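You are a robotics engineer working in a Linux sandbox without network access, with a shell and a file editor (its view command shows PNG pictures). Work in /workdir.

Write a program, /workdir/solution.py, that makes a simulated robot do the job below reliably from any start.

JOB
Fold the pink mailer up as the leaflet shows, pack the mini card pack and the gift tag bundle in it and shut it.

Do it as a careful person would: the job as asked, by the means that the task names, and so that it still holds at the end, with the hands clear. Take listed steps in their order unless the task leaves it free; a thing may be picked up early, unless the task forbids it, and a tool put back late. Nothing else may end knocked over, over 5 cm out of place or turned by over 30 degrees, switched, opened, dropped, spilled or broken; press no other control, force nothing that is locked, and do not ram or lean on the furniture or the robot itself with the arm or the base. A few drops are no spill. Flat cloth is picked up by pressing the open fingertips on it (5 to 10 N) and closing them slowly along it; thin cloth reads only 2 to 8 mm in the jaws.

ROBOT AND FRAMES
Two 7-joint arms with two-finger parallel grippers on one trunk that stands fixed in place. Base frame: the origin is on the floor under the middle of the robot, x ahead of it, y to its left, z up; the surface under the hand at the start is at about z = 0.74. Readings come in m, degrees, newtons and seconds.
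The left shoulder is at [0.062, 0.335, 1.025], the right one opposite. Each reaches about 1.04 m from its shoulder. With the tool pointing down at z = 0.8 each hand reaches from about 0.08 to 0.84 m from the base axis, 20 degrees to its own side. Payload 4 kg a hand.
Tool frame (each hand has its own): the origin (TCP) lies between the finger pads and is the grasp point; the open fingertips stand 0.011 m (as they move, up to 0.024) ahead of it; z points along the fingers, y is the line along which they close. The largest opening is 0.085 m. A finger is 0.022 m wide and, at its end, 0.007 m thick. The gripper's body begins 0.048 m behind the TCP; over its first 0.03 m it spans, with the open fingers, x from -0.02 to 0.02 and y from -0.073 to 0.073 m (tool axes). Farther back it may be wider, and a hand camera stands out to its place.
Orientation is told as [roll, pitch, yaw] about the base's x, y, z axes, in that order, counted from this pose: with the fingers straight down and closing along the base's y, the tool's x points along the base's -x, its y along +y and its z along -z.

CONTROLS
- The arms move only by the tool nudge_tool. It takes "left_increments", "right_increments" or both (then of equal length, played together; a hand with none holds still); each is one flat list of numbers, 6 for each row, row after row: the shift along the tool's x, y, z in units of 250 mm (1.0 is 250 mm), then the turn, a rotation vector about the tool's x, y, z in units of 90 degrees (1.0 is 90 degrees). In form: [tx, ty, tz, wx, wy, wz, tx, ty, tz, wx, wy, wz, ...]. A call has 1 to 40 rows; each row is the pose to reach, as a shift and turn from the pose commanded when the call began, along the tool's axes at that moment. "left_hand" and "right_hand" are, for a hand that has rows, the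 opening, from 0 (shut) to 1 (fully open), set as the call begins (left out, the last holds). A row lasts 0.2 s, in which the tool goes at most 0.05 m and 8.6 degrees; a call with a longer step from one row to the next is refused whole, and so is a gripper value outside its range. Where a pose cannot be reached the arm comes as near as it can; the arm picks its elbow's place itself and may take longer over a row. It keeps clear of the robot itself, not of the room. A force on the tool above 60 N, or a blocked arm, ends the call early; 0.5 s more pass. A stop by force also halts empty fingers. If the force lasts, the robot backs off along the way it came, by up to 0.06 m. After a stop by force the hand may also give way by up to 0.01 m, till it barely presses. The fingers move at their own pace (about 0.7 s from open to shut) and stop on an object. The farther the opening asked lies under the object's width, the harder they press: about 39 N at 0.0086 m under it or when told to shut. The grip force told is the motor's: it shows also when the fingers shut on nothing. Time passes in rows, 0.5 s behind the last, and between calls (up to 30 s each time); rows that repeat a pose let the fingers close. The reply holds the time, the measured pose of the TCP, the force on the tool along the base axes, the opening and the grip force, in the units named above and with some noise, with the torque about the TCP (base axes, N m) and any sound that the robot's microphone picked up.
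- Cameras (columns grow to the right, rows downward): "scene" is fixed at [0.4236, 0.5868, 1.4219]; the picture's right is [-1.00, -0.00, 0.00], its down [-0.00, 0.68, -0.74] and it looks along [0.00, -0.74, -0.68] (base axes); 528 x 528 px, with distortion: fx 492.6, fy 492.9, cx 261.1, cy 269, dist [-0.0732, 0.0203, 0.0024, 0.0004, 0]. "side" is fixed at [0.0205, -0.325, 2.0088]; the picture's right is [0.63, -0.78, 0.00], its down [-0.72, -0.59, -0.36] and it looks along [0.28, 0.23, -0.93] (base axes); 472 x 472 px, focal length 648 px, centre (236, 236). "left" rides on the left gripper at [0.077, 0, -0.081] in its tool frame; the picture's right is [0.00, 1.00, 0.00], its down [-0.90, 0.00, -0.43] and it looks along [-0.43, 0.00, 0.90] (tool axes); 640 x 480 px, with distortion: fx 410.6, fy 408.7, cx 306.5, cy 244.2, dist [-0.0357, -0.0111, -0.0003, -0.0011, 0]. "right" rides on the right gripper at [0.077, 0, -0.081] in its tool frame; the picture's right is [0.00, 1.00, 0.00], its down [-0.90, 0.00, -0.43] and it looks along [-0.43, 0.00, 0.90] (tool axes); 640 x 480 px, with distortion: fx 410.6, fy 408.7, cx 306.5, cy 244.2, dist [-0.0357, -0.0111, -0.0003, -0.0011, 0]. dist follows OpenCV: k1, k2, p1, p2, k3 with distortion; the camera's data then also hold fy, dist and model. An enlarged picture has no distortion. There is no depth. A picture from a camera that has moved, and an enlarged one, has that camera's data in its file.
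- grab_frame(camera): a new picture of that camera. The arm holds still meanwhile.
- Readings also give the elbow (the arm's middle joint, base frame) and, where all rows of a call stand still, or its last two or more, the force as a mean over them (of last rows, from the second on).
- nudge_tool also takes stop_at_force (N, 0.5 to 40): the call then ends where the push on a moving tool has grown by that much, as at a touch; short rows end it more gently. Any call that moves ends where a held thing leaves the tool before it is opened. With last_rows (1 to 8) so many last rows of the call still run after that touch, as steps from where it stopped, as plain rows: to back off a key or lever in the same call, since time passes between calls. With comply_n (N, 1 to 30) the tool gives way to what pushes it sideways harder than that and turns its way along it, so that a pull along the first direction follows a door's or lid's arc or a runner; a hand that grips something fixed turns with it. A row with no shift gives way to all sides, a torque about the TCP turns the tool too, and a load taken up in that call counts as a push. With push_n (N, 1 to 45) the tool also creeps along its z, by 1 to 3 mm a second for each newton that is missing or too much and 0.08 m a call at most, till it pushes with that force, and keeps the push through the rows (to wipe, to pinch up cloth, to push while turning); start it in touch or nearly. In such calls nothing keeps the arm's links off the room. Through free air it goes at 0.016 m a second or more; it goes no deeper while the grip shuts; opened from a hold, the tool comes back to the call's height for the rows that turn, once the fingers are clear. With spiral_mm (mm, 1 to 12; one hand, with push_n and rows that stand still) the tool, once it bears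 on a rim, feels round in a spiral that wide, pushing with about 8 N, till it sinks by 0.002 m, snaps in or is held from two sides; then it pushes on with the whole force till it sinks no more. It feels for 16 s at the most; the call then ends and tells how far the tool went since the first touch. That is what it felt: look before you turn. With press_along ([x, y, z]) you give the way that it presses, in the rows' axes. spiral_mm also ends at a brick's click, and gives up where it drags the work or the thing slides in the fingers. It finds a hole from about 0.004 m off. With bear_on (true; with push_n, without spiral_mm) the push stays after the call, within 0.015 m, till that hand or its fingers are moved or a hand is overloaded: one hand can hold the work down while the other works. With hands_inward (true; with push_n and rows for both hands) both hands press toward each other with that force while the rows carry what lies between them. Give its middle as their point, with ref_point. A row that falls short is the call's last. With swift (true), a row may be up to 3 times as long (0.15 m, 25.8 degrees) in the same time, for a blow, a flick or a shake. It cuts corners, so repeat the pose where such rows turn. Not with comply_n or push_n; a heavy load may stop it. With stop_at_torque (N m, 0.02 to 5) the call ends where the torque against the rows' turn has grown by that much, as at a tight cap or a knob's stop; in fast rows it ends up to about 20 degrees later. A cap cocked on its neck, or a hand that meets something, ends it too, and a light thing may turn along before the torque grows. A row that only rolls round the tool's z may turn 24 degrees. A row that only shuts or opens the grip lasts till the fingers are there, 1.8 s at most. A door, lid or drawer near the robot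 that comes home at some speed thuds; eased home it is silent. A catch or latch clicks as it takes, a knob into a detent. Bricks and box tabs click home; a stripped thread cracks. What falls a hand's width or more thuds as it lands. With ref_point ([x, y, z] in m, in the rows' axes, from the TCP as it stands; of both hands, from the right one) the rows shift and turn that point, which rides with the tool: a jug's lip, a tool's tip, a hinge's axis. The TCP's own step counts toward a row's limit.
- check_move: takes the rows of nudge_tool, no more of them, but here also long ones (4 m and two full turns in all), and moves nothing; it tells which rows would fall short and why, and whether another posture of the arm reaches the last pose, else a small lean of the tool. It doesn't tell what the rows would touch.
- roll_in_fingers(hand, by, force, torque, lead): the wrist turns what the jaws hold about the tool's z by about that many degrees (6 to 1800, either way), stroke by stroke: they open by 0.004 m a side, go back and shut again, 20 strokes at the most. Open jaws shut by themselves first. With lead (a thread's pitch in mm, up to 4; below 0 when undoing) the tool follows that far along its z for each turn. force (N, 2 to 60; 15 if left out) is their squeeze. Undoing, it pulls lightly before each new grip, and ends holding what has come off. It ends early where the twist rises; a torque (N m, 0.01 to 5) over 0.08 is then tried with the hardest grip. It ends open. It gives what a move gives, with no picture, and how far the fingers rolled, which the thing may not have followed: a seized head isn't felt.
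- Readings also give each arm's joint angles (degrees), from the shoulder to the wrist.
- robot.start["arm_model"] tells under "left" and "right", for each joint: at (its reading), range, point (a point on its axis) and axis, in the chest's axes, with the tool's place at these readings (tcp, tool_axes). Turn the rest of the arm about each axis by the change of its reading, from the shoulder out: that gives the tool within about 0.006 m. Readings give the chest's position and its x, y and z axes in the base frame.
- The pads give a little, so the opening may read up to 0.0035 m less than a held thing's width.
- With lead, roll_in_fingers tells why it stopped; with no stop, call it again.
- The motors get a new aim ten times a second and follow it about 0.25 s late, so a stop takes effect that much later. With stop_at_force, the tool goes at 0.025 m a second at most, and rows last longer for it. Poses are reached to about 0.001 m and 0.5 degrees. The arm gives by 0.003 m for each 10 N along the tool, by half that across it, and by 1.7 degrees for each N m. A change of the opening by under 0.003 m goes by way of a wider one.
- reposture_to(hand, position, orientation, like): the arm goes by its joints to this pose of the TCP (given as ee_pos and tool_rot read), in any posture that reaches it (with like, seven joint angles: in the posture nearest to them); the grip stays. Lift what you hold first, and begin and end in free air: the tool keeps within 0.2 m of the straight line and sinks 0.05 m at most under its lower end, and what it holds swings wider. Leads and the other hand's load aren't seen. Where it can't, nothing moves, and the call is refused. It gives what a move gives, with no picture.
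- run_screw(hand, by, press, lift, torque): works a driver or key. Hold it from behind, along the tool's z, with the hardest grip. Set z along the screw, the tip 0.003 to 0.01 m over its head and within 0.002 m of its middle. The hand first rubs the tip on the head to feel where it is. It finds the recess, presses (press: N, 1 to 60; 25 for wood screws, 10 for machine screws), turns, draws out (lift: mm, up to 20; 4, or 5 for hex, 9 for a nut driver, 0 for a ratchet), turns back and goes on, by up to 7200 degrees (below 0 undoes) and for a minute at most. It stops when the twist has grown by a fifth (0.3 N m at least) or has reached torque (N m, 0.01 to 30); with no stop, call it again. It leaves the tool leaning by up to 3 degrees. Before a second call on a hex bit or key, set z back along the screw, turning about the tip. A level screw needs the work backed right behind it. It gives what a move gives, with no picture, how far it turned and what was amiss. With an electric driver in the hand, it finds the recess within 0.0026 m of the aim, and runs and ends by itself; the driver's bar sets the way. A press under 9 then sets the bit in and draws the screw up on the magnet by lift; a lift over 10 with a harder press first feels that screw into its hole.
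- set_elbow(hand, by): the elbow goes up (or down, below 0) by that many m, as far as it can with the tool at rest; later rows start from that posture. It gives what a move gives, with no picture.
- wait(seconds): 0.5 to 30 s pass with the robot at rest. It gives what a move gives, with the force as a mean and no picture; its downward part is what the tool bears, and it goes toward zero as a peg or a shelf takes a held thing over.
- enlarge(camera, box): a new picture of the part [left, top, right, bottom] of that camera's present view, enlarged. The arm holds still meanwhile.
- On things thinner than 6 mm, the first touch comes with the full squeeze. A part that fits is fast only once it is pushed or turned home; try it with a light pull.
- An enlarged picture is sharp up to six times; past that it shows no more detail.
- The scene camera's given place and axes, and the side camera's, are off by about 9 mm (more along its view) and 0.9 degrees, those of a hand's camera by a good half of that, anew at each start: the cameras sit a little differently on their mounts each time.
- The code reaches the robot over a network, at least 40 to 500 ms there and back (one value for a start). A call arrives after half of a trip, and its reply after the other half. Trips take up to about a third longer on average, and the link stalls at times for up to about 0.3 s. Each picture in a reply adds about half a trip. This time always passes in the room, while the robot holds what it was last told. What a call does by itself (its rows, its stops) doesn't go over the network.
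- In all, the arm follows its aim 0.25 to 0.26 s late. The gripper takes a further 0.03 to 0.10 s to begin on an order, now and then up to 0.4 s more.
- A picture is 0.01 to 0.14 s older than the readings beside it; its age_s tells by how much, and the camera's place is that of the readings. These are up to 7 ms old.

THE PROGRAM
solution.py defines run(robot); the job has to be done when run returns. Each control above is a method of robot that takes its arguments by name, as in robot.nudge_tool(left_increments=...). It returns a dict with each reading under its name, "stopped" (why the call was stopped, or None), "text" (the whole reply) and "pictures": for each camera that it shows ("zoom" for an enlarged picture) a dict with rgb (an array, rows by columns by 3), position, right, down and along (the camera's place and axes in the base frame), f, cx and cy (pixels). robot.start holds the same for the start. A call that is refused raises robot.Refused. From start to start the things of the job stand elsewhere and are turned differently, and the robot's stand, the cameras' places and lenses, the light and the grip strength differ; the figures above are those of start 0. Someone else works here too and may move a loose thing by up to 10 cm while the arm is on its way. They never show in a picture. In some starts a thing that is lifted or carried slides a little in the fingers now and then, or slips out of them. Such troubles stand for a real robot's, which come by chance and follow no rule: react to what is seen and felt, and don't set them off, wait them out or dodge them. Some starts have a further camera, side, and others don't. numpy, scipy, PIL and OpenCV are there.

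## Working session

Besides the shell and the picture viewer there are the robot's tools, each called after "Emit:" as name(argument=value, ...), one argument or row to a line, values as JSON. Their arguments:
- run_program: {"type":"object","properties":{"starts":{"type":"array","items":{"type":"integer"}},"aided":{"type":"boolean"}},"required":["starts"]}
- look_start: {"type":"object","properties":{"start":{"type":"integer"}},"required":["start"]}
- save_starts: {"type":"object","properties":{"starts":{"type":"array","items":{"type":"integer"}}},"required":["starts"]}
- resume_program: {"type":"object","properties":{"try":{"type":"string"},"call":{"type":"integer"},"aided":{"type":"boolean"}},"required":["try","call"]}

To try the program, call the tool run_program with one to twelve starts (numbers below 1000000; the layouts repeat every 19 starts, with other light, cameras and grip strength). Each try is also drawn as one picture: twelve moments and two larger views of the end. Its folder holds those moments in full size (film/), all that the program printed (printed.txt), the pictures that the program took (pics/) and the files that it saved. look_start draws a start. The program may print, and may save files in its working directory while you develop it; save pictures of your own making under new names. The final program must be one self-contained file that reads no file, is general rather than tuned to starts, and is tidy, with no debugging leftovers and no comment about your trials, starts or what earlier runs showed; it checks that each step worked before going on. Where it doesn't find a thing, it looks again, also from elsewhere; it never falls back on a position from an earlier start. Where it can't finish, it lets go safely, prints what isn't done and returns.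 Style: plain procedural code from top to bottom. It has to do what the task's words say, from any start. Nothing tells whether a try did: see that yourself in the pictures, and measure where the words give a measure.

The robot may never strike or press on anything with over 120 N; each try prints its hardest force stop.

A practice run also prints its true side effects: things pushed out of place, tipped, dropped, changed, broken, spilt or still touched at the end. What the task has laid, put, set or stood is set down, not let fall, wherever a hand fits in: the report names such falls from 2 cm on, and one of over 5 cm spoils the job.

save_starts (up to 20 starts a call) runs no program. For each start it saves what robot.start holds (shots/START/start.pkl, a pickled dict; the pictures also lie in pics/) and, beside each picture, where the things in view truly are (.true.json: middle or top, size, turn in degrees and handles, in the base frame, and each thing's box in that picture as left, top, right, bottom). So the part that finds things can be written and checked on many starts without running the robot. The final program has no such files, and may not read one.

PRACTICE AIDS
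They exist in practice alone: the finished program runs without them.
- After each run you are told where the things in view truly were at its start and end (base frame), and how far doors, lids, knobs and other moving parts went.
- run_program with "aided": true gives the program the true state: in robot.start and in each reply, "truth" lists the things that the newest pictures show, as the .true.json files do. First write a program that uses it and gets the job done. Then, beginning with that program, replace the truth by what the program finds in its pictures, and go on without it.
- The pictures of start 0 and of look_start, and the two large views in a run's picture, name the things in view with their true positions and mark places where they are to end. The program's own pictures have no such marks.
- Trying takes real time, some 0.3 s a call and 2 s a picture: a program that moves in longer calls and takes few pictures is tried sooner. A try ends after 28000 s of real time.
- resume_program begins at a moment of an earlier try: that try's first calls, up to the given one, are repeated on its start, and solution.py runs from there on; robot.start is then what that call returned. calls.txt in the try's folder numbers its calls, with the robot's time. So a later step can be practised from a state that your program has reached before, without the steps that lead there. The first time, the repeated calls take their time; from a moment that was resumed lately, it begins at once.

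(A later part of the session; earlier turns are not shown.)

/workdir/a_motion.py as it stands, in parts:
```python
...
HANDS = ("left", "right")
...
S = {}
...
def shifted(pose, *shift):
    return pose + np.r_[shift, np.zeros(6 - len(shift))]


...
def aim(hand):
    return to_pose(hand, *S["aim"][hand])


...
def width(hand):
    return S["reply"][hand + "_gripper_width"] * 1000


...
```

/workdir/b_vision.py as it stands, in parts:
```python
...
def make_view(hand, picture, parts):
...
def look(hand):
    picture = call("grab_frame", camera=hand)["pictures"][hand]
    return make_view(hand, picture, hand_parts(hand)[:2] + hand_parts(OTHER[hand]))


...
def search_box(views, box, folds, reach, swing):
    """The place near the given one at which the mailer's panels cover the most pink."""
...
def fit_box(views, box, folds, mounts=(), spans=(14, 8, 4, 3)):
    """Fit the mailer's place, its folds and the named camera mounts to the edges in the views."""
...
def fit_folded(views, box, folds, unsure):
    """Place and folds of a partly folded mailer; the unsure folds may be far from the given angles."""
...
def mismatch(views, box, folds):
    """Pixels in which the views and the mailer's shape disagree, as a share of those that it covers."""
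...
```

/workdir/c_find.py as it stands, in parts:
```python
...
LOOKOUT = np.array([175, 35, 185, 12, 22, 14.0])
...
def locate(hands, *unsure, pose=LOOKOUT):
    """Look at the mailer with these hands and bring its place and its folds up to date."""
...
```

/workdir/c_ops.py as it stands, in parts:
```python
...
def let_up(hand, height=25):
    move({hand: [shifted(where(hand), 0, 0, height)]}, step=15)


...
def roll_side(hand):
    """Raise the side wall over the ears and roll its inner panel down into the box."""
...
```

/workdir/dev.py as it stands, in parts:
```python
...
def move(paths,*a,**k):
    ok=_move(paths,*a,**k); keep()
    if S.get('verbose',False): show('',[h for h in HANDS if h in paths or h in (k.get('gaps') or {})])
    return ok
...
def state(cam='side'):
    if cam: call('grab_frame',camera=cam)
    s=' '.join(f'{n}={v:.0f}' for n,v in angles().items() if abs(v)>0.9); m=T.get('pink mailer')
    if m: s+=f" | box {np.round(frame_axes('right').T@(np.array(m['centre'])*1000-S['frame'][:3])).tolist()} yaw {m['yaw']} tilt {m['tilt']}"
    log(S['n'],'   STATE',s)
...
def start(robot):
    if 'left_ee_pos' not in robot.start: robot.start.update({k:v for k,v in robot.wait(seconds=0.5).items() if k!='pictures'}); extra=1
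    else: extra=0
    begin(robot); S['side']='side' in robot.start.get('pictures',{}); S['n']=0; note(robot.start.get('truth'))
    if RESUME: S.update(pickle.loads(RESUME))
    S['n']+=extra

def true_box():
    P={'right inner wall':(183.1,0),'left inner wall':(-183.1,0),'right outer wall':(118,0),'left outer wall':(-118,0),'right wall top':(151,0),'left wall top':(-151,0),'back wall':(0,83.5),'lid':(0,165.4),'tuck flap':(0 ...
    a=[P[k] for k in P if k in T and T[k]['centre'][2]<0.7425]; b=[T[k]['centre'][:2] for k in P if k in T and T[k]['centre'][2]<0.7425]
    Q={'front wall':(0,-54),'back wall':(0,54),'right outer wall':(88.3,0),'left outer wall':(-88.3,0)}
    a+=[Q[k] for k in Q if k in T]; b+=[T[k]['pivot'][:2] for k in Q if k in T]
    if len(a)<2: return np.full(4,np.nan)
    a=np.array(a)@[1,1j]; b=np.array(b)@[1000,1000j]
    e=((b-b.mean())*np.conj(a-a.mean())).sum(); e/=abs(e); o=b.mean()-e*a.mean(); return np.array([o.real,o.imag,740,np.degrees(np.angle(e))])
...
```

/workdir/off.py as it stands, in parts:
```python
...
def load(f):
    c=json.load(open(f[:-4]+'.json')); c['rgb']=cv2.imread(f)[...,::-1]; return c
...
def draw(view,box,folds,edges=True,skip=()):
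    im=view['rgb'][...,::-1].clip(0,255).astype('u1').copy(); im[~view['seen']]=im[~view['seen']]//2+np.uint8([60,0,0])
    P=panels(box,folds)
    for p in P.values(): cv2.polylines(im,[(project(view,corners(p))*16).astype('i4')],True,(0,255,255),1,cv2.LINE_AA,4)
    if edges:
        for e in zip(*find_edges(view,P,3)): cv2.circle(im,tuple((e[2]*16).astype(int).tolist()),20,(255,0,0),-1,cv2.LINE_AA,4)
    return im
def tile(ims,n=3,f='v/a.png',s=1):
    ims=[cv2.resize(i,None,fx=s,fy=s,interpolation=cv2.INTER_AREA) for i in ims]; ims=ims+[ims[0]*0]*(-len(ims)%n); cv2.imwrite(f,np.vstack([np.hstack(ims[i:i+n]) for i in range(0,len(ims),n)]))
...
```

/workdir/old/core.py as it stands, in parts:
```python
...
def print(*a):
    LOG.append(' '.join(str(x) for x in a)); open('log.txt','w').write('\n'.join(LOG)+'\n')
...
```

```bash
cd /workdir && cat b_vision.py c_find.py
```

```text
# ---------------------------------------------------------------- the mailer's shape

def oblong(u0, u1, v0, v1):
    return [(u0, v0), (u1, v0), (u1, v1), (u0, v1)]


EAR = [(0, 3), (46, 3), (50, 6), (50, 41), (25, 55.2), (0, 57)]
WING = [(0, 2.8), (10.8, 4.6), (22.8, 11.7), (35.6, 24.6), (50, 46.6), (50, 80.6), (0, 98.4)]
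TUCK = [(0, -72.5), (37, -72.5), (46.6, -66.2), (53, -56.4), (53, 56.4), (46.6, 66.2), (37, 72.5), (0, 72.5)]
FLAPS = [("front", "base", (0, -54), (0, -1), oblong(0, 58.9, -85, 85)),
         ("back", "base", (0, 54), (0, 1), oblong(0, 59, -85, 85)),
         ("lid", "back", (59, 0), (1, 0), oblong(0, 104.5, -77, 77)),
         ("tuck", "lid", (104.5, 0), (1, 0), TUCK)]
for name, sign in SIDE.items():
    FLAPS += [(name + " front ear", "front", (0, 85 * sign), (0, sign), EAR),
              (name + " back ear", "back", (0, 85 * sign), (0, sign), EAR),
              (name + " wing", "lid", (0, 77 * sign), (0, sign), WING),
              (name + " outer", "base", (88.3 * sign, 0), (sign, 0), oblong(0, 59.1, -55.3, 55.3)),
              (name + " top", name + " outer", (59.1, 0), (1, 0), oblong(0, 6.6, -51.6, 51.6)),
              (name + " inner", name + " top", (6.6, 0), (1, 0), [(0, -51.6), (57.3, -48.3), (57.3, 48.3), (0, 51.6)])]
ITEM_HEIGHT = 18
CANDLES = [(0.92, 0), (0.51, -0.62), (0.13, -1), (-0.57, -0.52), (-0.54, 0.46), (0.25, 0.62)]
ITEMS = {"mini card pack": {"width": 55,
                  "print": [((10.4 * i - 29.1, 10.4 * i - 22.9, -6.3, 13.5 - i % 2 * 2.5), colour) for i, colour in enumerate(CANDLES)]
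                  + [((10.4 * i - 28, 10.4 * i - 24, 15.3 - i % 2 * 2.5, 21.3 - i % 2 * 2.5), (0.3, -0.8)) for i in range(6)]},
         "gift tag bundle": {"width": 48,
                   "print": [((-42, 34, -24, 24), (0.2, -0.27)), ((30, 42, -16, 16), (0.2, -0.27)),
                             ((-25.3, 10.3, -24, 24), (-0.5, -0.02)), ((-19, 4, -10, 12), (-0.3, -0.02))]}}


def panels(box, folds):
    """Origin, axes and outline of each panel in the base frame; box is x, y, z and yaw."""
    placed = {"base": (box[:3] + W * CARD / 2, turn(W, box[3]), np.array(oblong(-88.3, 88.3, -54, 54)))}
    for name, parent, hinge, outward, outline in FLAPS:
        origin, axes, _ = placed[parent]
        outward, angle = np.array([*outward, 0.0]), folds.get(name, 0)
        own = np.array([outward * cos(angle) + W * sin(angle), np.abs(outward[[1, 0, 2]]),
                        W * cos(angle) - outward * sin(angle)]).T
        placed[name] = origin + axes[:, :2] @ hinge, axes @ own, np.array(outline, float)
    return placed


def corners(panel):
    origin, axes, outline = panel
    return origin + outline @ axes[:, :2].T


# ---------------------------------------------------------------- seeing

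def camera(view, mount=None):
    """Place and axes of the camera that took a view, with the error of its mount taken out."""
    mount = S["mount"][view["hand"]] if mount is None else mount
    return view["place"] + view["axes"] @ mount[:3], view["axes"] @ turn(mount[3:], 1)


def project(view, points, mount=None):
    place, axes = camera(view, mount)
    rays = (points - place) @ axes
    return rays[..., :2] / np.maximum(rays[..., 2:], 5) * view["focal"] + view["centre"]


def sample(image, pixels, outside=0):
    """The image's values at these pixels."""
    flat = pixels.reshape(-1, 2)
    values = map_coordinates(image, [flat[:, 1], flat[:, 0]], order=1, cval=outside, output=float)
    return values.reshape(pixels.shape[:-1])


def hand_parts(hand):
    """Corner points of the fingers and the body of a hand, in the base frame."""
    half, ahead = max(width(hand), 0) / 2, tip_ahead(max(width(hand), 0))
    finger = [(12, half, 0), (12, half + 14, 0), (15, half - 3, 45), (15, half + 32, 45), (21, 0, 95), (21, 70, 95)]
    parts = [[(s * x, t * y, h) for x, y, h in finger for s in (-1, 1)] for t in (-1, 1)]
    parts.append([(x, y, h) for x in (-57, 100) for y in (-48, 48) for h in (90, 330)])
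    tcp, axes = measured(hand)
    return [tcp + (np.array(part) * [1, 1, -1] + W * ahead) @ axes.T for part in parts]


def make_view(hand, picture, parts):
    focal, centre = np.array([picture["f"], picture.get("fy", picture["f"])]), np.array([picture["cx"], picture["cy"]])
    lens = np.array([[focal[0], 0, centre[0]], [0, focal[1], centre[1]], [0, 0, 1]])
    rgb = cv2.undistort(np.asarray(picture["rgb"], np.float32), lens, np.asarray(picture.get("dist", np.zeros(5)), float))
    view = {"hand": hand, "focal": focal, "centre": centre, "rgb": rgb, "place": np.array(picture["position"]) * 1000,
            "axes": np.array([picture["right"], picture["down"], picture["along"]]).T}
    soft = cv2.GaussianBlur(rgb, (0, 0), 1.2)
    hidden = np.zeros(rgb.shape[:2], np.uint8)
    place, axes = camera(view)
    for part in parts:
        part = part[(part - place) @ axes[:, 2] > 15]
        if len(part) > 2:
            cv2.fillConvexPoly(hidden, cv2.convexHull(project(view, part).astype(np.int32)), 1)
    view["seen"] = (cv2.dilate(hidden, np.ones((13, 13))) == 0) & (soft.max(axis=2) > 32)
    view["card"] = np.where(np.log(soft + 12) @ [1, -2, 1] > 0.16, 1, -1).astype(np.float32) * view["seen"]
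    view["tint"] = cv2.GaussianBlur(rgb, (0, 0), 0.8) @ np.float32([1, -1.5, 0.5])
    return view


def look(hand):
    picture = call("grab_frame", camera=hand)["pictures"][hand]
    return make_view(hand, picture, hand_parts(hand)[:2] + hand_parts(OTHER[hand]))


def silhouette(view, placed):
    mask = np.zeros(view["seen"].shape, np.uint8)
    for panel in placed.values():
        points = np.vstack([corners(panel) + panel[1][:, 2] * side * CARD / 2 for side in (-1, 1)])
        cv2.fillConvexPoly(mask, cv2.convexHull(np.round(project(view, points) * 16).astype(np.int32)), 1, shift=4)
    return mask


def search(score, spots, centre, yaw, stages):
    """Best score, centre and yaw of a set of spots, over ever finer grids of shifts and turns."""
    for reach, stride, swing, notch in stages:
        shifts = np.mgrid[-reach:reach + 0.1:stride, -reach:reach + 0.1:stride, 0:1].reshape(3, -1).T
        best = (-np.inf,)
        for angle in yaw + np.arange(-swing, swing + 0.1, notch):
            scores = score(centre + shifts[:, None] + spots @ turn(W, angle).T)
            best = max(best, (scores.max(), angle, scores.argmax()))
        centre, yaw = centre + shifts[best[2]], best[1]
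    return best[0], centre, wrap(yaw)


def search_box(views, box, folds, reach, swing):
    """The place near the given one at which the mailer's panels cover the most pink."""
    def score(points):
        votes = np.array([sample(view["card"], project(view, points)) for view in views])
        return (votes.sum(axis=0) / np.maximum(np.abs(votes).sum(axis=0), 1)).sum(axis=1)

    grid, spots = np.mgrid[-84:110:14, -77:110:14].reshape(2, -1).T.astype(float), []
    for origin, axes, outline in panels(np.zeros(4), folds).values():
        inside = [cv2.pointPolygonTest(outline.astype(np.float32), tuple(point), False) > 0 for point in grid]
        spots += list(origin + grid[inside] @ axes[:, :2].T)
    pivot = np.mean(spots, axis=0) * [1, 1, 0]
    _, centre, yaw = search(score, spots[::3] - pivot, box[:3] + turn(W, box[3]) @ pivot, box[3], [(reach, 16, swing, 6)])
    _, centre, yaw = search(score, spots - pivot, centre, yaw, [(12, 4, 6, 1.5)])
    return np.r_[centre - turn(W, yaw) @ pivot, yaw]


def in_sight(placed, place, points):
    """Which of these points no panel hides from a camera."""
    clear = np.ones(len(points), bool)
    for origin, axes, outline in placed.values():
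        eye, ends = (place - origin) @ axes, (points - origin) @ axes
        for i in np.flatnonzero(ends[:, 2] * np.sign(eye[2]) < -2):
            hit = ends[i] + (eye - ends[i]) * ends[i, 2] / (ends[i, 2] - eye[2])
            clear[i] &= cv2.pointPolygonTest(outline.astype(np.float32), (float(hit[0]), float(hit[1])), False) < 0
    return clear


def find_edges(view, placed, span):
    """Where the picture shows the panels' edges: panel, point on it, pixel and its normal."""
    mask, place, found = silhouette(view, placed).astype(np.float32), camera(view)[0], []
    offsets = np.arange(-span - 3, span + 3.1, 0.5)
    for index, (name, (origin, axes, outline)) in enumerate(placed.items()):
        points, tangents = [], []
        for a, b in zip(outline, np.roll(outline, -1, axis=0)):
            length = np.linalg.norm(b - a)
            for along in np.arange(3, length - 2, 4):
                points.append([*(a + (b - a) * along / length), np.sign((place - origin) @ axes[:, 2]) * CARD / 2])
                tangents.append([*(b - a) / length, 0])
        points = np.array(points)
        pixels = project(view, origin + points @ axes.T)
        normals = (project(view, origin + (points + tangents) @ axes.T) - pixels)[:, ::-1] * [1, -1]
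        normals /= np.linalg.norm(normals, axis=1, keepdims=True) + 1e-9
        normals *= np.sign(((pixels - project(view, corners(placed[name]).mean(axis=0))) * normals).sum(axis=1))[:, None]
        lines = pixels[:, None] + offsets[:, None] * normals[:, None]
        card, tint = sample(view["card"], lines), sample(view["tint"], lines)
        rim = ((project(view, origin + points * [1, 1, -1] @ axes.T) - pixels) * normals).sum(axis=1)
        pale_cut = (name.endswith(("ear", "wing", "tuck", "front")) and name not in S["locked"]) & (rim > 2.5) & (points[:, 0] > 3)
        usable = (pale_cut | (sample(mask, lines[:, offsets >= 4], 1).max(axis=1) == 0)) & (np.abs(card[:, [0, -1]]).min(axis=1) == 1)
        usable[usable] = in_sight(placed, place, origin + points[usable] @ axes.T)
        fall = (tint[:, :-2] - tint[:, 2:]) * (card[:, :-2] != 0) * (card[:, 2:] != 0)
        crossing = np.zeros(fall.shape, bool)
        crossing[:, 5:-5] = (card[:, :-12] > 0) & (np.minimum(card[:, 9:-3], card[:, 12:]) < 0) & (fall[:, 5:-5] > 1)
        for i in np.flatnonzero(usable & crossing.any(axis=1)):
            k = np.argmax(fall[i] * crossing[i] / (1 + (offsets[1:-1] / span) ** 2))
            weights = np.maximum(fall[i, k - 2:k + 3] - fall[i, k] / 2, 1e-6)
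            found.append((index, points[i], pixels[i] + normals[i] * np.average(offsets[k - 1:k + 4], weights=weights), normals[i]))
    return [np.array(column) for column in zip(*found)]


def fit_box(views, box, folds, mounts=(), spans=(14, 8, 4, 3)):
    """Fit the mailer's place, its folds and the named camera mounts to the edges in the views."""
    free = [name for name in folds if name not in S["locked"]]
    first = np.r_[box[[0, 1, 3]], [folds[name] for name in free], np.ravel([S["mount"][hand] for hand in mounts])]
    prior = np.r_[first[:3 + len(free)], np.zeros(6 * len(mounts))]
    slack = np.r_[30, 30, 15, [4] * len(free), [2, 2, 2, 0.2, 0.2, 0.2] * len(mounts)]
    bounds = np.r_[[np.inf] * 3, [12] * len(free), [np.inf] * 6 * len(mounts)]

    def unpack(x):
        for i, hand in enumerate(mounts):
            S["mount"][hand] = x[3 + len(free) + 6 * i:][:6].copy()
        return np.array([x[0], x[1], box[2], x[2]]), {**folds, **dict(zip(free, x[3:]))}

    def misses(x):
        placed = panels(*unpack(x)).values()
        result = []
        for view, (index, points, pixels, normals) in edges:
            origins, axes = (np.array([panel[i] for panel in placed])[index] for i in (0, 1))
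            result.append(((project(view, origins + np.einsum("nij,nj->ni", axes, points)) - pixels) * normals).sum(axis=1))
        return np.concatenate(result + [(x - prior) / slack])

    x, count = first, 0
    for span in spans:
        placed = panels(*unpack(x))
        edges = [(view, find_edges(view, placed, span)) for view in views]
        edges = [(view, found) for view, found in edges if found]
        if not edges:
            return *unpack(first), 0
        fit = least_squares(misses, x, bounds=(first - bounds, first + bounds), loss="cauchy", f_scale=span / 5, x_scale=slack, max_nfev=15)
        x, count = fit.x, int((np.abs(fit.fun[:-len(x)]) < 1.5).sum())
    return *unpack(x), count


def pink_covered(views, box, folds):
    """Pink pixels less other pixels within the mailer's outline."""
    placed = panels(box, folds)
    return sum(view["card"][silhouette(view, placed) > 0].sum() for view in views)


def fit_folded(views, box, folds, unsure):
    """Place and folds of a partly folded mailer; the unsure folds may be far from the given angles."""
    fitted, doubt = dict(folds), abs(pink_covered(views, box, folds)) / 4000
    for name in unsure:
        fitted[name] = max(np.arange(-40, 125, 4.0), key=lambda angle: pink_covered(views, box, {**fitted, name: angle})
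                           - doubt * min(abs(angle - folds[name]), 30))
    return fit_box(views, box, fitted)


def on_plane(view, pixels, height):
    """Where the rays through these pixels meet a level plane."""
    place, axes = camera(view)
    rays = np.c_[(pixels - view["centre"]) / view["focal"], np.ones(len(pixels))] @ axes.T
    return place + rays * (height - place[2]) / np.minimum(rays[:, 2:], -0.05)


def find_item(view, item, floor):
    """Centre and yaw of an item's top face, told by its printed colours; None if the view doesn't show it."""
    logs = np.log(cv2.GaussianBlur(view["rgb"], (0, 0), 1.2) + 12)
    chroma = [logs[..., 0] - logs[..., 1], logs[..., 2] - logs[..., 1]]
    spots = np.mgrid[-46:47:4, -30:31:4, 0:1].reshape(3, -1).T.astype(float)
    wanted = np.zeros((2, len(spots)))
    for (u0, u1, v0, v1), colour in item["print"]:
        cover = [np.clip(np.minimum(spots[:, i] - low, high - spots[:, i]) / 3 + 0.5, 0, 1)
                 for i, low, high in ((0, u0, u1), (1, v0, v1))]
        wanted += (np.array(colour)[:, None] - wanted) * cover[0] * cover[1]
    wanted -= wanted.mean(axis=1, keepdims=True)

    def score(points):
        pixels = project(view, points)
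        errors = sum((sample(channel, pixels) - goal).var(axis=1) for channel, goal in zip(chroma, wanted))
        return 1 - errors / wanted.var(axis=1).sum()

    bluish = (chroma[0] < np.median(chroma[0][view["seen"] & (view["card"] < 0)]) - 0.3) & view["seen"]
    _, _, stats, middles = cv2.connectedComponentsWithStats(cv2.dilate(bluish.astype(np.uint8), np.ones((11, 11))))
    seeds = [middles[i] for i in np.argsort(-stats[1:, 4])[:3] + 1 if stats[i, 4] > 220]
    stages = [(20, 4, 175, 10), (4, 1, 8, 2), (1, 0.5, 2, 0.5)]
    found = [search(score, spots, seed, 0, stages) for seed in on_plane(view, np.reshape(seeds, (-1, 2)), floor + ITEM_HEIGHT)]
    best = max(found, key=lambda result: result[0], default=(0,))
    return np.r_[best[1], best[2], best[0]] if best[0] > 0.45 else None


def leaflet_foot(views, box):
    """How far ahead the leaflet's foot stands, told by its pink drawings; None if the views show none."""
    nearest = []
    for view in views:
        mailer = cv2.dilate(silhouette(view, panels(box, {})), np.ones((21, 21)))
        drawings = cv2.morphologyEx(((view["card"] > 0) & (mailer == 0)).astype(np.uint8), cv2.MORPH_OPEN, np.ones((5, 5)))
        for outline in cv2.findContours(drawings, cv2.RETR_EXTERNAL, cv2.CHAIN_APPROX_SIMPLE)[0]:
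            points = on_plane(view, outline[:, 0], box[2])[:, :2].astype(np.float32)
            if cv2.contourArea(points) > 700 and points[:, 0].min() > 550:
                nearest.append(points[:, 0].min())
    return min(nearest) - 25 if nearest else None


def block(view, box, *ranges):
    """The pixels covered by a block that stands square to the mailer."""
    mask = np.zeros(view["seen"].shape, np.uint8)
    points = box[:3] + np.reshape(np.meshgrid(*ranges), (3, -1)).T @ turn(W, box[3]).T
    return cv2.fillConvexPoly(mask, cv2.convexHull(project(view, points).astype(np.int32)), 1)


def mismatch(views, box, folds):
    """Pixels in which the views and the mailer's shape disagree, as a share of those that it covers."""
    placed, wrong, covered = panels(box, folds), 0, 1
    for view in views:
        mask = silhouette(view, placed) > 0
        near = block(view, box, (-230, 230), (-130, 130), (0, 70))
        packed = block(view, box, (-78, 78), (-52, 52), (3, 21)) * S["packing"]
        wrong += (mask & (packed == 0) & (view["card"] < 0)).sum() + (~mask & (near > 0) & (view["card"] > 0)).sum()
        covered += (mask & view["seen"]).sum()
    return wrong / covered


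# ---------------------------------------------------------------- finding things

WORK_X = 467
READY = [-22, 16, -42, 92, 12, 76, 156]
LOOKOUT = np.array([175, 35, 185, 12, 22, 14.0])
AT_LID = np.array([200, 35, 220, 12, 42, 14.0])
ASIDE = np.array([260, 0, 240, 20, 0, 0.0])
SIDELONG = np.array([195, 5, 115, 0, 62, 0.0])


def get_ready(hands=HANDS):
    """Bring hands high above the table, each to its own side and in the posture that the job starts from."""
    table_frame()
    low = [hand for hand in hands if aim(hand)[2] < 230]
    if low:
        move({hand: [np.r_[aim(hand)[:2], 290, aim(hand)[3:]]] for hand in low})
    waiting = list(hands)
    for hand in list(hands) * 2:
        if hand in waiting and reposture(hand, np.array([230, 430, 290, 0, 0, 0.0]), READY):
            waiting.remove(hand)
    if waiting:
        raise Failed("the arms could not take their starting posture")


def survey():
    """Find the mailer, the items and the leaflet; where one is missed, look from elsewhere."""
    views, S["foot"] = [], None
    for spots in ([(230, 430, 290, 0, 0, 20), (150, 500, 290, 0, 0, 0)],
                  [(400, 450, 290, 40, 0, 20), (400, 560, 290, 40, 0, 0)],
                  [(130, 380, 290, 0, 0, 25), (130, 620, 290, 0, 0, 0)]):
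        for spot in spots:
            move({hand: [spot] for hand in HANDS}, gaps={hand: 85 for hand in HANDS}, rest=1)
            views += [look(hand) for hand in HANDS]
        box, _, edges = fit_box(views[-4:], search_box(views[-4:], S["box"], {}, 240, 177), {})
        if edges < 80:
            continue
        S["box"], S["foot"] = box, leaflet_foot(views, box)
        for name, item in ITEMS.items():
            found = [place for place in (find_item(view, item, box[2]) for view in views) if place is not None]
            if found:
                S["items"][name] = max(found, key=lambda place: place[4])
        if S["foot"] and len(S["items"]) == len(ITEMS):
            return
    raise Failed("the mailer, the leaflet or an item was not found")


def locate(hands, *unsure, pose=LOOKOUT):
    """Look at the mailer with these hands and bring its place and its folds up to date."""
    use_frame(S["box"])
    for lift in (0, 60, 120):
        move({hand: [shifted(pose, 0, 0, lift)] for hand in hands}, gaps={hand: 85 for hand in hands}, rest=1)
        views = [look(hand) for hand in hands]
        box, folds = S["box"], S["folds"]
        for reach in (12, 12, 128, 12):
            box, folds, edges = fit_folded(views, search_box(views, box, folds, reach, reach // 12 * 6), folds, unsure)
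            if edges > 60 and mismatch(views, box, folds) < 0.12:
                S["box"], S["folds"] = box, folds
                use_frame(box)
                return views
    raise Failed("the mailer was lost from sight")


def feel_height(hand, point):
    """The height at which the shut fingers touch something, coming down on a point."""
    move({hand: [(point[0], point[1], point[2] + 40, 0, 0, 0), (point[0], point[1], point[2] + 14, 0, 0, 0)]}, gaps={hand: 0})
    move({hand: [shifted(aim(hand), 0, 0, -30)]}, step=2, stop_at_force=3)
    height = where(hand)[2]
    let_up(hand, 40)
    return height


def calibrate():
    """Find the table's height by touch, and the cameras' mounts from views all round the flat mailer."""
    use_frame(S["box"])
    S["box"][2] += feel_height("right", (120, 0, CARD)) - CARD
    for attempt in range(3):
        use_frame(S["box"])
        views = []
        for hand in HANDS:
            move({hand: [(210, 50, 240, 20, 0, 5)], OTHER[hand]: [(270, 20, 240, 20, 0, 0)]}, gaps={hand: 85}, rest=1)
            views.append(look(hand))
            for pose in (LOOKOUT, (-30, 10, 220, 0, 0, 10), (0, 150, 170, 90, 0, 0), (70, 30, 220, 180, 0, 0)):
                move({hand: [pose]}, rest=1)
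                views.append(look(hand))
            move({hand: [(270, 20, 240, 20, 0, 0)]})
        S["box"] = fit_box(views, search_box(views, S["box"], {}, 112, 30), {}, mounts=HANDS, spans=(30, 20, 10, 5, 3, 3))[0]
        if max(mismatch([view], S["box"], {}) for view in views) < 0.05:
            use_frame(S["box"])
            return
        S["mount"] = {hand: np.zeros(6) for hand in HANDS}
    raise Failed("the views of the mailer did not agree")


# ---------------------------------------------------------------- the items

def hand_for(name):
    middle = S["box"][1] if S["packing"] else 0
    return "left" if S["items"][name][1] > middle else "right"


def grip_twist(hand, yaw):
    """The twist at which the jaws close across an item."""
    return (-SIDE[hand] * yaw - 25) % 180 + 25


def pick(name):
    """Grip an item from above and lift it just clear; returns the hand."""
    item = ITEMS[name]
    for attempt in range(6):
        table_frame()
        hand, place = hand_for(name), S["items"][name]
        above = over(hand, place, 125, grip_twist(hand, place[3]))
        move({hand: [np.r_[aim(hand)[:2], max(aim(hand)[2], 125), aim(hand)[3:]], above]}, gaps={hand: 85}, rest=1)
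        seen = find_item(look(hand), item, S["box"][2])
        if seen is None or seen[4] < 0.7:
            seek(name)
            continue
        S["items"][name] = seen
        twist = above[3] + wrap(grip_twist(hand, seen[3]) - above[3], 180)
        if np.linalg.norm(seen[:2] - place[:2]) > 25 or abs(twist - above[3]) > 15:
            continue
        grip = at(over(hand, seen, 8)[:3], twist, x=-10)
        move({hand: [shifted(grip, 0, 0, 22)]}, gaps={hand: item["width"] + 26})
        if move({hand: [grip]}, step=6, stop_at_force=8):
            move({}, gaps={hand: item["width"] - 8}, rest=2)
            S["carrying"] = hand
            if move({hand: [shifted(grip, 0, 0, 12)]}, step=10) and holds(hand, name):
                return hand
        let_go(hand, name)
    raise Failed("the %s could not be picked up" % name)


def holds(hand, name):
    return abs(width(hand) - ITEMS[name]["width"] + 1) < 4


def let_go(hand, name, margin=20, way=(0, 0, 60)):
    S["carrying"] = None
    move({}, gaps={hand: ITEMS[name]["width"] + margin}, rest=1)
    move({hand: [shifted(aim(hand), *way)]}, step=25)


def seek(name):
    """Look for an item round where it was last seen, then over the whole table."""
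    last = S["items"][name]
    for point in (last, last[:2] - [70, 0], (420, 330), (420, -330), (420, 100), (420, -100), (560, 280), (560, -280)):
        table_frame()
        hand = "left" if point[1] > 0 else "right"
        move({hand: [np.r_[aim(hand)[:2], 260, aim(hand)[3:]], over(hand, point, 260, 30, 0, 12)]}, gaps={hand: 85}, rest=1)
        seen = find_item(look(hand), ITEMS[name], S["box"][2])
        if seen is not None:
            S["items"][name] = seen
            return
        move({hand: [over(hand, (420, -300 * SIDE[hand]), 260, 30)]})
    raise Failed("the %s was not found" % name)


def clear_the_middle():
    """Set the items far enough aside for the mailer to be turned and folded."""
    for name in ITEMS:
        for attempt in range(4):
            place = S["items"][name]
            if abs(place[1]) > 345:
                break
            hand = pick(name)
            goal = np.array([min(S["items"][name][0], S["foot"] - 150), -385 * SIDE[hand]])
            here = aim(hand)
            there = over(hand, goal, here[2], here[3])
            if move({hand: [there]}, step=30) and holds(hand, name):
                move({hand: [shifted(there, 0, 0, -20)]}, step=5, stop_at_force=4)
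                S["items"][name][:2] = goal
                let_go(hand, name)
            else:
                let_go(hand, name)
                seek(name)
        else:
            raise Failed("the %s could not be set aside" % name)


# ---------------------------------------------------------------- moving the mailer

def on_card(points):
    """Whether all these points of the table lie well inside the flat mailer."""
    mask = np.zeros((600, 600), np.uint8)
    for panel in panels(np.zeros(4), {}).values():
        cv2.fillConvexPoly(mask, np.int32(corners(panel)[:, :2] + 300), 1)
    mask = cv2.erode(cv2.morphologyEx(mask, cv2.MORPH_CLOSE, np.ones((7, 7))), np.ones((25, 25)))
    return sample(mask, (points - S["box"][:2]) @ turn(W, S["box"][3])[:2, :2] + 300).min() > 0


def drag(pivot, shift, angle, radii):
    """Press both hands on the mailer and draw it along; it follows them only in part."""
    box = S["box"]
    centre = box[:2] + turn(W, box[3])[:2, :2] @ pivot
    times = np.linspace(0, 1, 9)

    def spots(radius, phase, lead, share):
        return np.array([[centre + (t * share - lead) * shift
                          + turn(W, phase + angle * (t * share - 0.5))[:2, :2] @ [0, -SIDE[hand] * radius]
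                          for t in times] for hand in HANDS])

    plans = [(radius, phase, lead) for radius in radii for phase in (0, 10, -10, 20, -20) for lead in (0.25, 0)]
    plan = next((plan for plan in plans if on_card(spots(*plan, 0.5).reshape(-1, 2))), (radii[-1], 0, 0.25))
    paths = dict(zip(HANDS, spots(*plan, 1)))
    table_frame()
    move({hand: [over(hand, paths[hand][0], height, 20) for height in (aim(hand)[2] - 20, 9)] for hand in HANDS},
         gaps={hand: 0 for hand in HANDS})
    move({hand: [aim(hand)] for hand in HANDS}, rest=6, push_n=10)
    move({hand: [over(hand, point, aim(hand)[2], 20) for point in paths[hand][1:]] for hand in HANDS}, step=12, push_n=10)
    move({hand: [shifted(where(hand), 0, 0, 40)] for hand in HANDS}, step=20)
    S["box"] = np.array([0, 0, box[2], box[3] + angle / 2])
    S["box"][:2] = centre + shift * 0.66 - turn(W, S["box"][3])[:2, :2] @ pivot


def square_up(slack=1):
    """Turn and slide the flat mailer till its lid points away from the robot, short of the leaflet."""
    pivot = np.array([0, 60.0])
    outline = np.vstack([corners(panel)[:, :2] for panel in panels(np.zeros(4), {}).values()]) - pivot
    for stroke in attempts("the mailer could not be turned to face the robot", 16):
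        box = S["box"]
        centre = box[:2] + turn(W, box[3])[:2, :2] @ pivot
        error = wrap(-90 - box[3])
        angle = np.clip(error, -40, 40)
        ahead = np.array([outline @ turn(W, box[3] + t * angle)[0, :2] for t in (0.33, 0.67, 1)])
        shift = np.array([min(528, S["foot"] - 20 - ahead.max()), 0]) - centre
        if np.max(np.abs([*shift, error]) / [10, 20, 3]) < slack:
            return stroke
        if np.linalg.norm(shift) > 55:
            angle = 0
        drag(pivot, shift / max(0.66, np.linalg.norm(shift) / 150), angle * 2, range(170, 60, -10))
        centre = S["box"][:2] + turn(W, S["box"][3])[:2, :2] @ pivot
        move({hand: [over(hand, centre - [0, 130 * SIDE[hand]], 250, 20, 0, 12)] for hand in HANDS},
             gaps={hand: 85 for hand in HANDS}, rest=1)
        views = [look(hand) for hand in HANDS]
        S["box"] = fit_box(views, search_box(views, S["box"], S["folds"], 128, 42), S["folds"])[0]


def within_reach():
    return np.all(np.abs([S["box"][0] - WORK_X, S["box"][1], wrap(S["box"][3] + 90)]) < [18, 25, 6])


def bring_within_reach():
    """With the lid up, draw the mailer by its side panels to where the arms can work all round it."""
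    for stroke in attempts("the mailer could not be drawn into place", 8):
        if within_reach():
            return
        shift, error = [WORK_X, 0] - S["box"][:2], wrap(-90 - S["box"][3])
        drag(np.zeros(2), shift / max(0.66, np.linalg.norm(shift) / 100, abs(shift[1]) / 50), np.clip(2 * error, -16, 16), [187])
        locate(HANDS, "back")
```

```bash
cd /workdir && cat off.py; ls runs/082_start310/pics | grep png | tr '\n' ' '; echo; ls runs/082_start311/pics | grep png | tr '\n' ' '; cat runs/082_start310/printed.txt; cat tr.py; cat t22.py
```

```text
# offline helpers: exec the program parts, rebuild views from a run's folder
import glob,json,pickle,time
exec(''.join(open(f).read() for f in sorted(glob.glob('/workdir/[a-d]_*.py'))))
np.set_printoptions(suppress=True,linewidth=200,precision=2)
def load(f):
    c=json.load(open(f[:-4]+'.json')); c['rgb']=cv2.imread(f)[...,::-1]; return c
def setup(t):
    S['reply']={}
    for h in HANDS:
        p,R=t['tool'][h]; S['reply'][h+'_ee_pos']=p/1000; S['reply'][h+'_tool_rot']=Rotation.from_matrix(R@np.diag([-1,1,-1])).as_euler('xyz',degrees=True); S['reply'][h+'_gripper_width']=t['gap'][h]/1000
def views_of(d,only=None):
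    tr={t['n']:t for t in pickle.load(open(d+'/trace.pkl','rb'))}; out={}
    ns=[int(l.split()[0]) for l in open(d+'/calls.txt') if 'grab_frame' in l or 'enlarge' in l]
    fs=[f for f in sorted(glob.glob(d+'/pics/*.png'),key=lambda f:int(f.split('/')[-1].split('_')[0])) if '/000_' not in f]
    for n,f in zip(ns[::-1],fs[::-1]):
        h=f.split('/')[-1][:-4].split('_')[1]
        if h in HANDS and n in tr and (only is None or n in only):
            setup(tr[n])
            if tr[n].get('mount'): S['mount']=dict(tr[n]['mount'])
            out[n]=make_view(h,load(f),hand_parts(h)[:2]+hand_parts(OTHER[h])); out[n]['t']=tr[n]
    return dict(sorted(out.items()))
def draw(view,box,folds,edges=True,skip=()):
    im=view['rgb'][...,::-1].clip(0,255).astype('u1').copy(); im[~view['seen']]=im[~view['seen']]//2+np.uint8([60,0,0])
    P=panels(box,folds)
    for p in P.values(): cv2.polylines(im,[(project(view,corners(p))*16).astype('i4')],True,(0,255,255),1,cv2.LINE_AA,4)
    if edges:
        for e in zip(*find_edges(view,P,3)): cv2.circle(im,tuple((e[2]*16).astype(int).tolist()),20,(255,0,0),-1,cv2.LINE_AA,4)
    return im
def tile(ims,n=3,f='v/a.png',s=1):
    ims=[cv2.resize(i,None,fx=s,fy=s,interpolation=cv2.INTER_AREA) for i in ims]; ims=ims+[ims[0]*0]*(-len(ims)%n); cv2.imwrite(f,np.vstack([np.hstack(ims[i:i+n]) for i in range(0,len(ims),n)]))
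def truebox(K):
    P={'right inner wall':(183.1,0),'left inner wall':(-183.1,0),'right outer wall':(118,0),'left outer wall':(-118,0),'right wall top':(151,0),'left wall top':(-151,0),'back wall':(0,83.5),'lid':(0,165.4),'tuck flap':(0,243.6),'left back ear':(-108.6,82.1),'right back ear':(108.6,82.1),'pink mailer':(0,0),'left lid wing':(-98.6,166),'right lid wing':(98.6,166)}
    a=np.array([P[k] for k in P if k in K])@[1,1j]; b=np.array([K[k]['centre'][:2] for k in P if k in K])@[1000,1000j]
    e=((b-b.mean())*np.conj(a-a.mean())).sum(); e/=abs(e); o=b.mean()-e*a.mean(); return np.array([o.real,o.imag,740,np.degrees(np.angle(e))])

S['packing']=False; S['locked']=[]
N={'F':'front','B':'back','lid':'lid','tuck':'tuck'}
for s_ in HANDS:
    for a_,b_ in(('fe','front ear'),('be','back ear'),('o','outer'),('t','top'),('i','inner'),('w','wing')): N[s_[0].upper()+a_]=s_+' '+b_
SHORT={v:k for k,v in N.items()}
def truefolds(d,n):
    A={}
    for t in pickle.load(open(d+'/trace.pkl','rb')):
        if t['n']<=n: A.update(t['A'])
    return {N[k]:v for k,v in A.items()}
000_left.png 000_right.png 000_scene.png 000_side.png 004_left.png 005_right.png 008_left.png 009_right.png 012_left.png 025_right.png 048_left.png 049_right.png 057_left.png 058_right.png 066_left.png 067_right.png 075_left.png 076_right.png 085_left.png 087_left.png 089_left.png 092_left.png 094_left.png 098_right.png 100_right.png 102_right.png 105_right.png 107_right.png 111_left.png 112_right.png 127_left.png 128_right.png 148_left.png 165_left.png 166_right.png 179_right.png 187_right.png 194_left.png 206_left.png 217_left.png 
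000_left.png 000_right.png 000_scene.png 000_side.png 005_left.png 006_right.png 008_left.png 009_right.png 012_left.png 024_right.png 046_left.png 047_right.png 055_left.png 056_right.png 064_left.png 065_right.png 073_left.png 074_right.png 083_left.png 085_left.png 087_left.png 090_left.png 092_left.png 096_right.png 098_right.png 100_right.png 103_right.png 105_right.png 109_left.png 110_right.png 125_left.png 126_right.png 146_left.png 163_left.png 164_right.png 171_left.png 172_right.png 178_left.png 179_right.png 192_right.png 200_right.png 208_left.png 219_left.png 231_left.png Stopped: the left side did not latch. Not done: fold the side walls, pack the items, shut the lid.
import sys
exec(open('off.py').read())
d='runs/'+sys.argv[1]; a,b=int(sys.argv[2]),int(sys.argv[3]); hs=[h for h in HANDS if h[0] in (sys.argv[4] if len(sys.argv)>4 else 'lr')]
last={}; seen=set()
for t in pickle.load(open(d+'/trace.pkl','rb')):
    if a<=t['n']<=b and t['n'] not in seen:
        seen.add(t['n']); S['frame']=t['frame']; S['gap']={h:max(0,t['gap'][h]) for h in HANDS}; s=f"{t['n']}"
        for h in hs:
            p=to_pose(h,*t['tool'][h]); s+=f" {h[0].upper()}{p[:3].round(1).tolist()}{p[3:].round().astype(int).tolist()} g{t['gap'][h]:.0f}"+(f" F{t['F'][h].round(0).tolist()}" if 'F' in t else '')+(f" q{np.round(t['q'][h]).astype(int).tolist()}" if 'q' in sys.argv[5:] else '')
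        s+=' '+' '.join(f'{k}={v:.0f}' for k,v in t['A'].items() if abs(v-last.get(k,-99))>0.9); last.update({k:v for k,v in t['A'].items() if abs(v-last.get(k,-99))>0.9})
        print(s.replace(', ',' '))
    elif t['n']<a: last.update(t['A'])
import sys
exec(open('off.py').read())
for d in sorted(glob.glob('runs/0[45]*_start*')):
    try: tr=pickle.load(open(d+'/trace.pkl','rb'))
    except Exception as e: continue
    seen={}
    for t in tr: seen.setdefault(t['n'],t)
    for n,t in seen.items():
        for h in HANDS:
            S['frame']=t['frame']; S['gap']={k:max(0,t['gap'][k]) for k in HANDS}
            p=to_pose(h,*t['tool'][h]); c=h[0].upper()
            if abs(t['gap'][h]-44)<1.5 and abs(p[0]-85)<3 and abs(p[2]-20)<2 and abs(p[3])<3 and 'A' in t and c+'t' in t['A']:
                s=f"{d[5:]:14s} {c} {n}"
                for m in (n-2,n-1,n,n+1,n+2,n+3,n+4,n+5):
                    if m in seen:
                        A=seen[m]['A']; s+=f" | {A.get(c+'o',-99):.0f} {A.get(c+'t',-99):.0f} {A.get(c+'i',-99):.0f}"
                        if m==n+1: s+=f" g{seen[m]['gap'][h]:.1f}"
                print(s)
```

```bash
cd /workdir && cat > mkrs.py <<'EOF'
# rs.pkl for resuming a final-build run just after locate([hand], hand inner): python3 mkrs.py RUN caliblo calibhi pic hand n
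import sys
exec(open('off.py').read())
d='runs/'+sys.argv[1]; hand=sys.argv[5]
S['mount']={h:np.zeros(6) for h in HANDS}
def Vw(lo,hi):
    return [make_view(f.split('_')[-1][:-4],load(f),[]) for f in sorted(glob.glob(d+'/pics/*.png')) if lo<=int(f.split('/')[-1][:3])<=hi]
vs=Vw(int(sys.argv[2]),int(sys.argv[3])); box=np.array([470,0,740,-90.])
box,_,n=fit_box(vs,search_box(vs,box,{},112,30),{},mounts=HANDS,spans=(30,20,10,5,3,3)); print(box,n,S['mount'])
folds={'front':88,'back':87,'lid':0,'left front ear':88,'left back ear':88,'right front ear':88,'right back ear':88,hand+' inner':21}
locked=[]
if hand=='right':
    folds.update({'left outer':90,'left top':90,'left inner':88}); locked=['left outer','left top','left inner','left front ear','left back ear']
S['locked']=locked
vs=Vw(int(sys.argv[4]),int(sys.argv[4]))
box=np.array([467,0,740,-90.])
for r in (36,12): box,folds,e=fit_folded(vs,search_box(vs,box,folds,r,6),folds,[hand+' inner']); print(box,e,{k:round(v,1) for k,v in folds.items()},mismatch(vs,box,folds))
pickle.dump(dict(box=box,frame=box.copy(),folds=folds,mount=S['mount'],locked=locked,packing=False,n=int(sys.argv[6])),open('rs_%s.pkl'%sys.argv[1][-3:],'wb'))
tile([draw(vs[0],box,folds)],1)
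EOF
python3 mkrs.py 082_start310 85 107 217 left 181; cp v/a.png v/a310.png; python3 mkrs.py 082_start311 83 105 231 left 195; cp v/a.png v/a311.png; python3 -c "
import cv2,numpy as np
cv2.imwrite('v/a.png',np.hstack([cv2.imread('v/a310.png'),cv2.imread('v/a311.png')]))"
```

```text
[472.82   4.73 740.   -93.55] 2057 {'left': array([ 1.33,  2.41,  2.7 , -0.44, -0.08,  0.11]), 'right': array([  6.71,  -1.26, -15.46,  -0.29,  -0.03,  -0.26])}
[465.04  15.95 740.   -90.73] 214 {'front': np.float64(87.3), 'back': np.float64(86.9), 'lid': np.float64(-0.0), 'left front ear': np.float64(87.7), 'left back ear': np.float64(87.3), 'right front ear': np.float64(100.0), 'right back ear': np.float64(89.1), 'left inner': np.float64(20.0)} 0.06292664510270093
[465.01  15.97 740.   -90.74] 212 {'front': np.float64(87.3), 'back': np.float64(86.8), 'lid': np.float64(0.3), 'left front ear': np.float64(87.8), 'left back ear': np.float64(87.3), 'right front ear': np.float64(109.5), 'right back ear': np.float64(88.8), 'left inner': np.float64(21.6)} 0.061890250138056574
[374.93  -6.66 740.   -87.65] 1983 {'left': array([-2.87,  2.62, -4.19, -0.18,  0.25, -0.27]), 'right': array([-2.87,  1.11,  1.28, -0.48, -0.31, -0.26])}
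[468.54  -1.83 740.   -89.74] 214 {'front': np.float64(87.1), 'back': np.float64(86.6), 'lid': np.float64(0.2), 'left front ear': np.float64(90.7), 'left back ear': np.float64(87.8), 'right front ear': np.float64(88.0), 'right back ear': np.float64(87.4), 'left inner': np.float64(20.0)} 0.05465295791806257
[468.53  -1.75 740.   -89.74] 211 {'front': np.float64(87.1), 'back': np.float64(86.5), 'lid': np.float64(0.3), 'left front ear': np.float64(90.9), 'left back ear': np.float64(87.8), 'right front ear': np.float64(88.0), 'right back ear': np.float64(86.9), 'left inner': np.float64(20.9)} 0.054660185000472476
```

View /workdir/v/a.png

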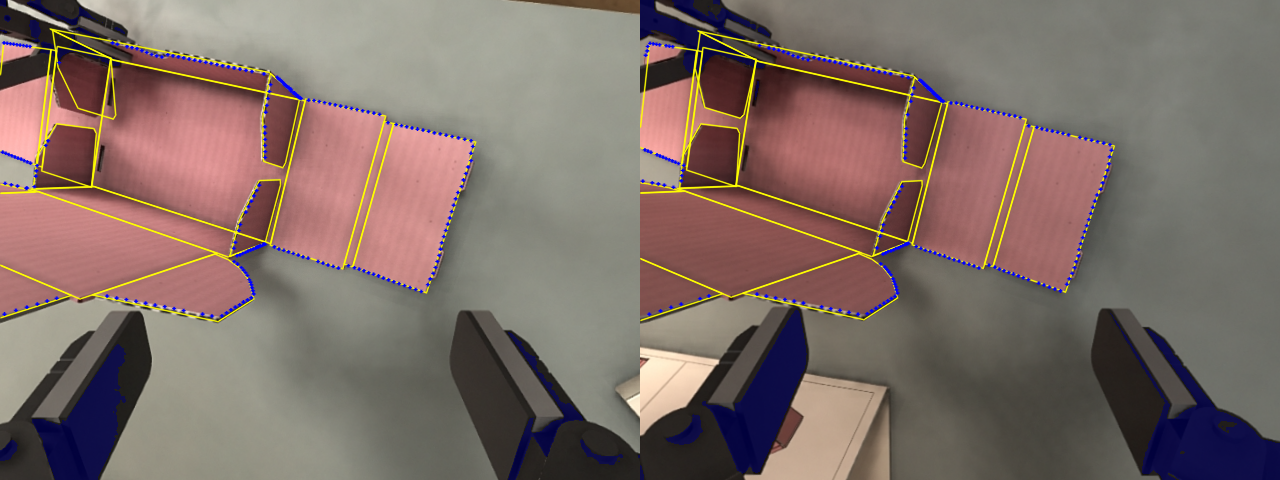

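```bash
cd /workdir && cp rs_310.pkl rs.pkl && python3 - <<'EOF'
import pickle
for k in ('310','311'):
    d=pickle.load(open(f'/workdir/rs_{k}.pkl','rb')); d['folds']['right front ear']=88; pickle.dump(d,open(f'/workdir/rs_{k}.pkl','wb'))
EOF
cp rs_310.pkl rs.pkl
cat > e.py <<'EOF'
def run(robot):
    start(robot); S['gap']={'left':85,'right':0}; hand='left'
    state('scene'); log('true',true_box().round(1),S['box'].round(1)); S['verbose']=True
    roll_side(hand); S['clicks']=0
    top = np.array([84, 0, 70, 0, 0, -8.0])
    move({}, gaps={hand: 0}, rest=1); state('scene'); log(width(hand))
    move({}, gaps={hand: 26})
    move({hand: [shifted(top, 0, 0, 3)]}, step=25); state('scene')
    move({hand: [top]}, gaps={hand: 0})
    for newtons in (24, 40):
        if S["clicks"] < 2:
            move({hand: [aim(hand)]}, rest=12, press=-W, push_n=newtons, comply_n=2); state('scene'); log(S['clicks'])
    let_up(hand, 20); state('scene'); log('true',true_box().round(1))
    move({hand:[LOOKOUT]},gaps={hand:85},rest=1); look(hand)
    log(*PEND,'DONE')
EOF
./mkr
```

```text
(no output)
```

Emit:
resume_program(
  try="082_start310",
  call=181,
  aided=true,
)

```text
start 310: the program ran to its end; ended at 370 s after 17 calls; force stops 0; side effects: card mailer front is still touched; picture: runs/083_start310/film.png
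truly, at the start (base frame, m): pink mailer middle [0.567, 0.046, 0.741], turned 148.0 degrees; mini card pack middle [0.531, 0.316, 0.749], turned -36.0 degrees; pink mailer inside top [0.565, 0.042, 0.743], turned 148.0 degrees; gift tag bundle middle [0.65, -0.243, 0.749], turned -145.0 degrees; pink mailer left lid wing middle [0.561, -0.147, 0.741], turned to 0.0 degrees (shut 90.0, open 0.0); pink mailer tuck flap middle [0.437, -0.16, 0.741], turned to -0.0 degrees (shut 90.0, open 0.0); pink mailer lid middle [0.478, -0.094, 0.741], turned to -0.0 degrees (shut 90.0, open 0.0); pink mailer left back ear middle [0.615, -0.082, 0.741], turned to 0.0 degrees (shut 90.0, open 0.0); pink mailer right front ear middle [0.519, 0.173, 0.741], turned to -0.0 degrees (shut 90.0, open 0.0); pink mailer back wall middle [0.522, -0.025, 0.741], turned to -0.0 degrees (shut 90.0, open 0.0); pink mailer right inner wall middle [0.413, 0.144, 0.741], turned to 0.0 degrees (shut 90.0, open 0.0); pink mailer right wall top middle [0.44, 0.126, 0.741], turned to 0.0 degrees (shut 90.0, open 0.0); pink mailer right lid wing middle [0.395, -0.042, 0.741], turned to 0.0 degrees (shut 90.0, open 0.0); pink mailer right outer wall middle [0.468, 0.109, 0.741], turned to -0.0 degrees (shut 90.0, open 0.0); pink mailer front wall middle [0.612, 0.116, 0.741], turned to 0.0 degrees (shut 90.0, open 0.0); pink mailer left outer wall middle [0.667, -0.018, 0.741], turned to -0.0 degrees (shut 90.0, open 0.0)
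truly, at the end (base frame, m): pink mailer middle [0.465, 0.017, 0.742], turned -91.0 degrees; mini card pack middle [0.525, 0.393, 0.749], turned -35.0 degrees; pink mailer inside top [0.469, 0.017, 0.743], turned -91.0 degrees; gift tag bundle middle [0.638, -0.389, 0.749], turned -145.0 degrees; pink mailer right front ear middle [0.432, -0.069, 0.771], turned to 87.6 degrees (shut 90.0, open 0.0); pink mailer front wall middle [0.409, 0.017, 0.771], turned to 87.3 degrees (shut 90.0, open 0.0); pink mailer right back ear middle [0.496, -0.07, 0.772], turned to 88.0 degrees (shut 90.0, open 0.0); pink mailer right outer wall middle [0.463, -0.101, 0.742], turned to 0.5 degrees (shut 90.0, open 0.0); pink mailer left lid wing middle [0.529, 0.114, 0.853], turned to 1.4 degrees (shut 90.0, open 0.0); pink mailer back wall middle [0.521, 0.016, 0.771], turned to 85.0 degrees (shut 90.0, open 0.0); pink mailer right wall top middle [0.463, -0.134, 0.742], turned to 0.2 degrees (shut 90.0, open 0.0); pink mailer left front ear middle [0.434, 0.102, 0.771], turned to 89.4 degrees (shut 90.0, open 0.0); pink mailer lid middle [0.528, 0.016, 0.853], turned to 0.6 degrees (shut 90.0, open 0.0); pink mailer right lid wing middle [0.526, -0.083, 0.853], turned to 1.2 degrees (shut 90.0, open 0.0); pink mailer left inner wall middle [0.466, 0.098, 0.771], turned to 86.9 degrees (shut 90.0, open 0.0); pink mailer left wall top middle [0.466, 0.102, 0.8], turned to 92.4 degrees (shut 90.0, open 0.0)
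truly, parts that move: pink mailer left lid wing turns from 90 (shut) to 0 (open) degrees: 0 at the start, 0 to 1.9 on the way, 1.4 at the end; pink mailer tuck flap turns from 90 (shut) to 0 (open) degrees: -0 at the start, -0 to 0.1 on the way, 0.1 at the end; pink mailer lid turns from 90 (shut) to 0 (open) degrees: -0 at the start, -0 to 8.1 on the way, 0.6 at the end; pink mailer left back ear turns from 90 (shut) to 0 (open) degrees: 0 at the start, -36.6 to 171.1 on the way, 89.4 at the end; pink mailer right front ear turns from 90 (shut) to 0 (open) degrees: -0 at the start, -52.3 to 171.9 on the way, 87.6 at the end; pink mailer back wall turns from 90 (shut) to 0 (open) degrees: -0 at the start, -0.1 to 150.5 on the way, 85 at the end; pink mailer right inner wall turns from 90 (shut) to 0 (open) degrees: 0 at the start, 0 to 0 on the way, 0 at the end; pink mailer right wall top turns from 90 (shut) to 0 (open) degrees: 0 at the start, 0 to 0.2 on the way, 0.2 at the end
```

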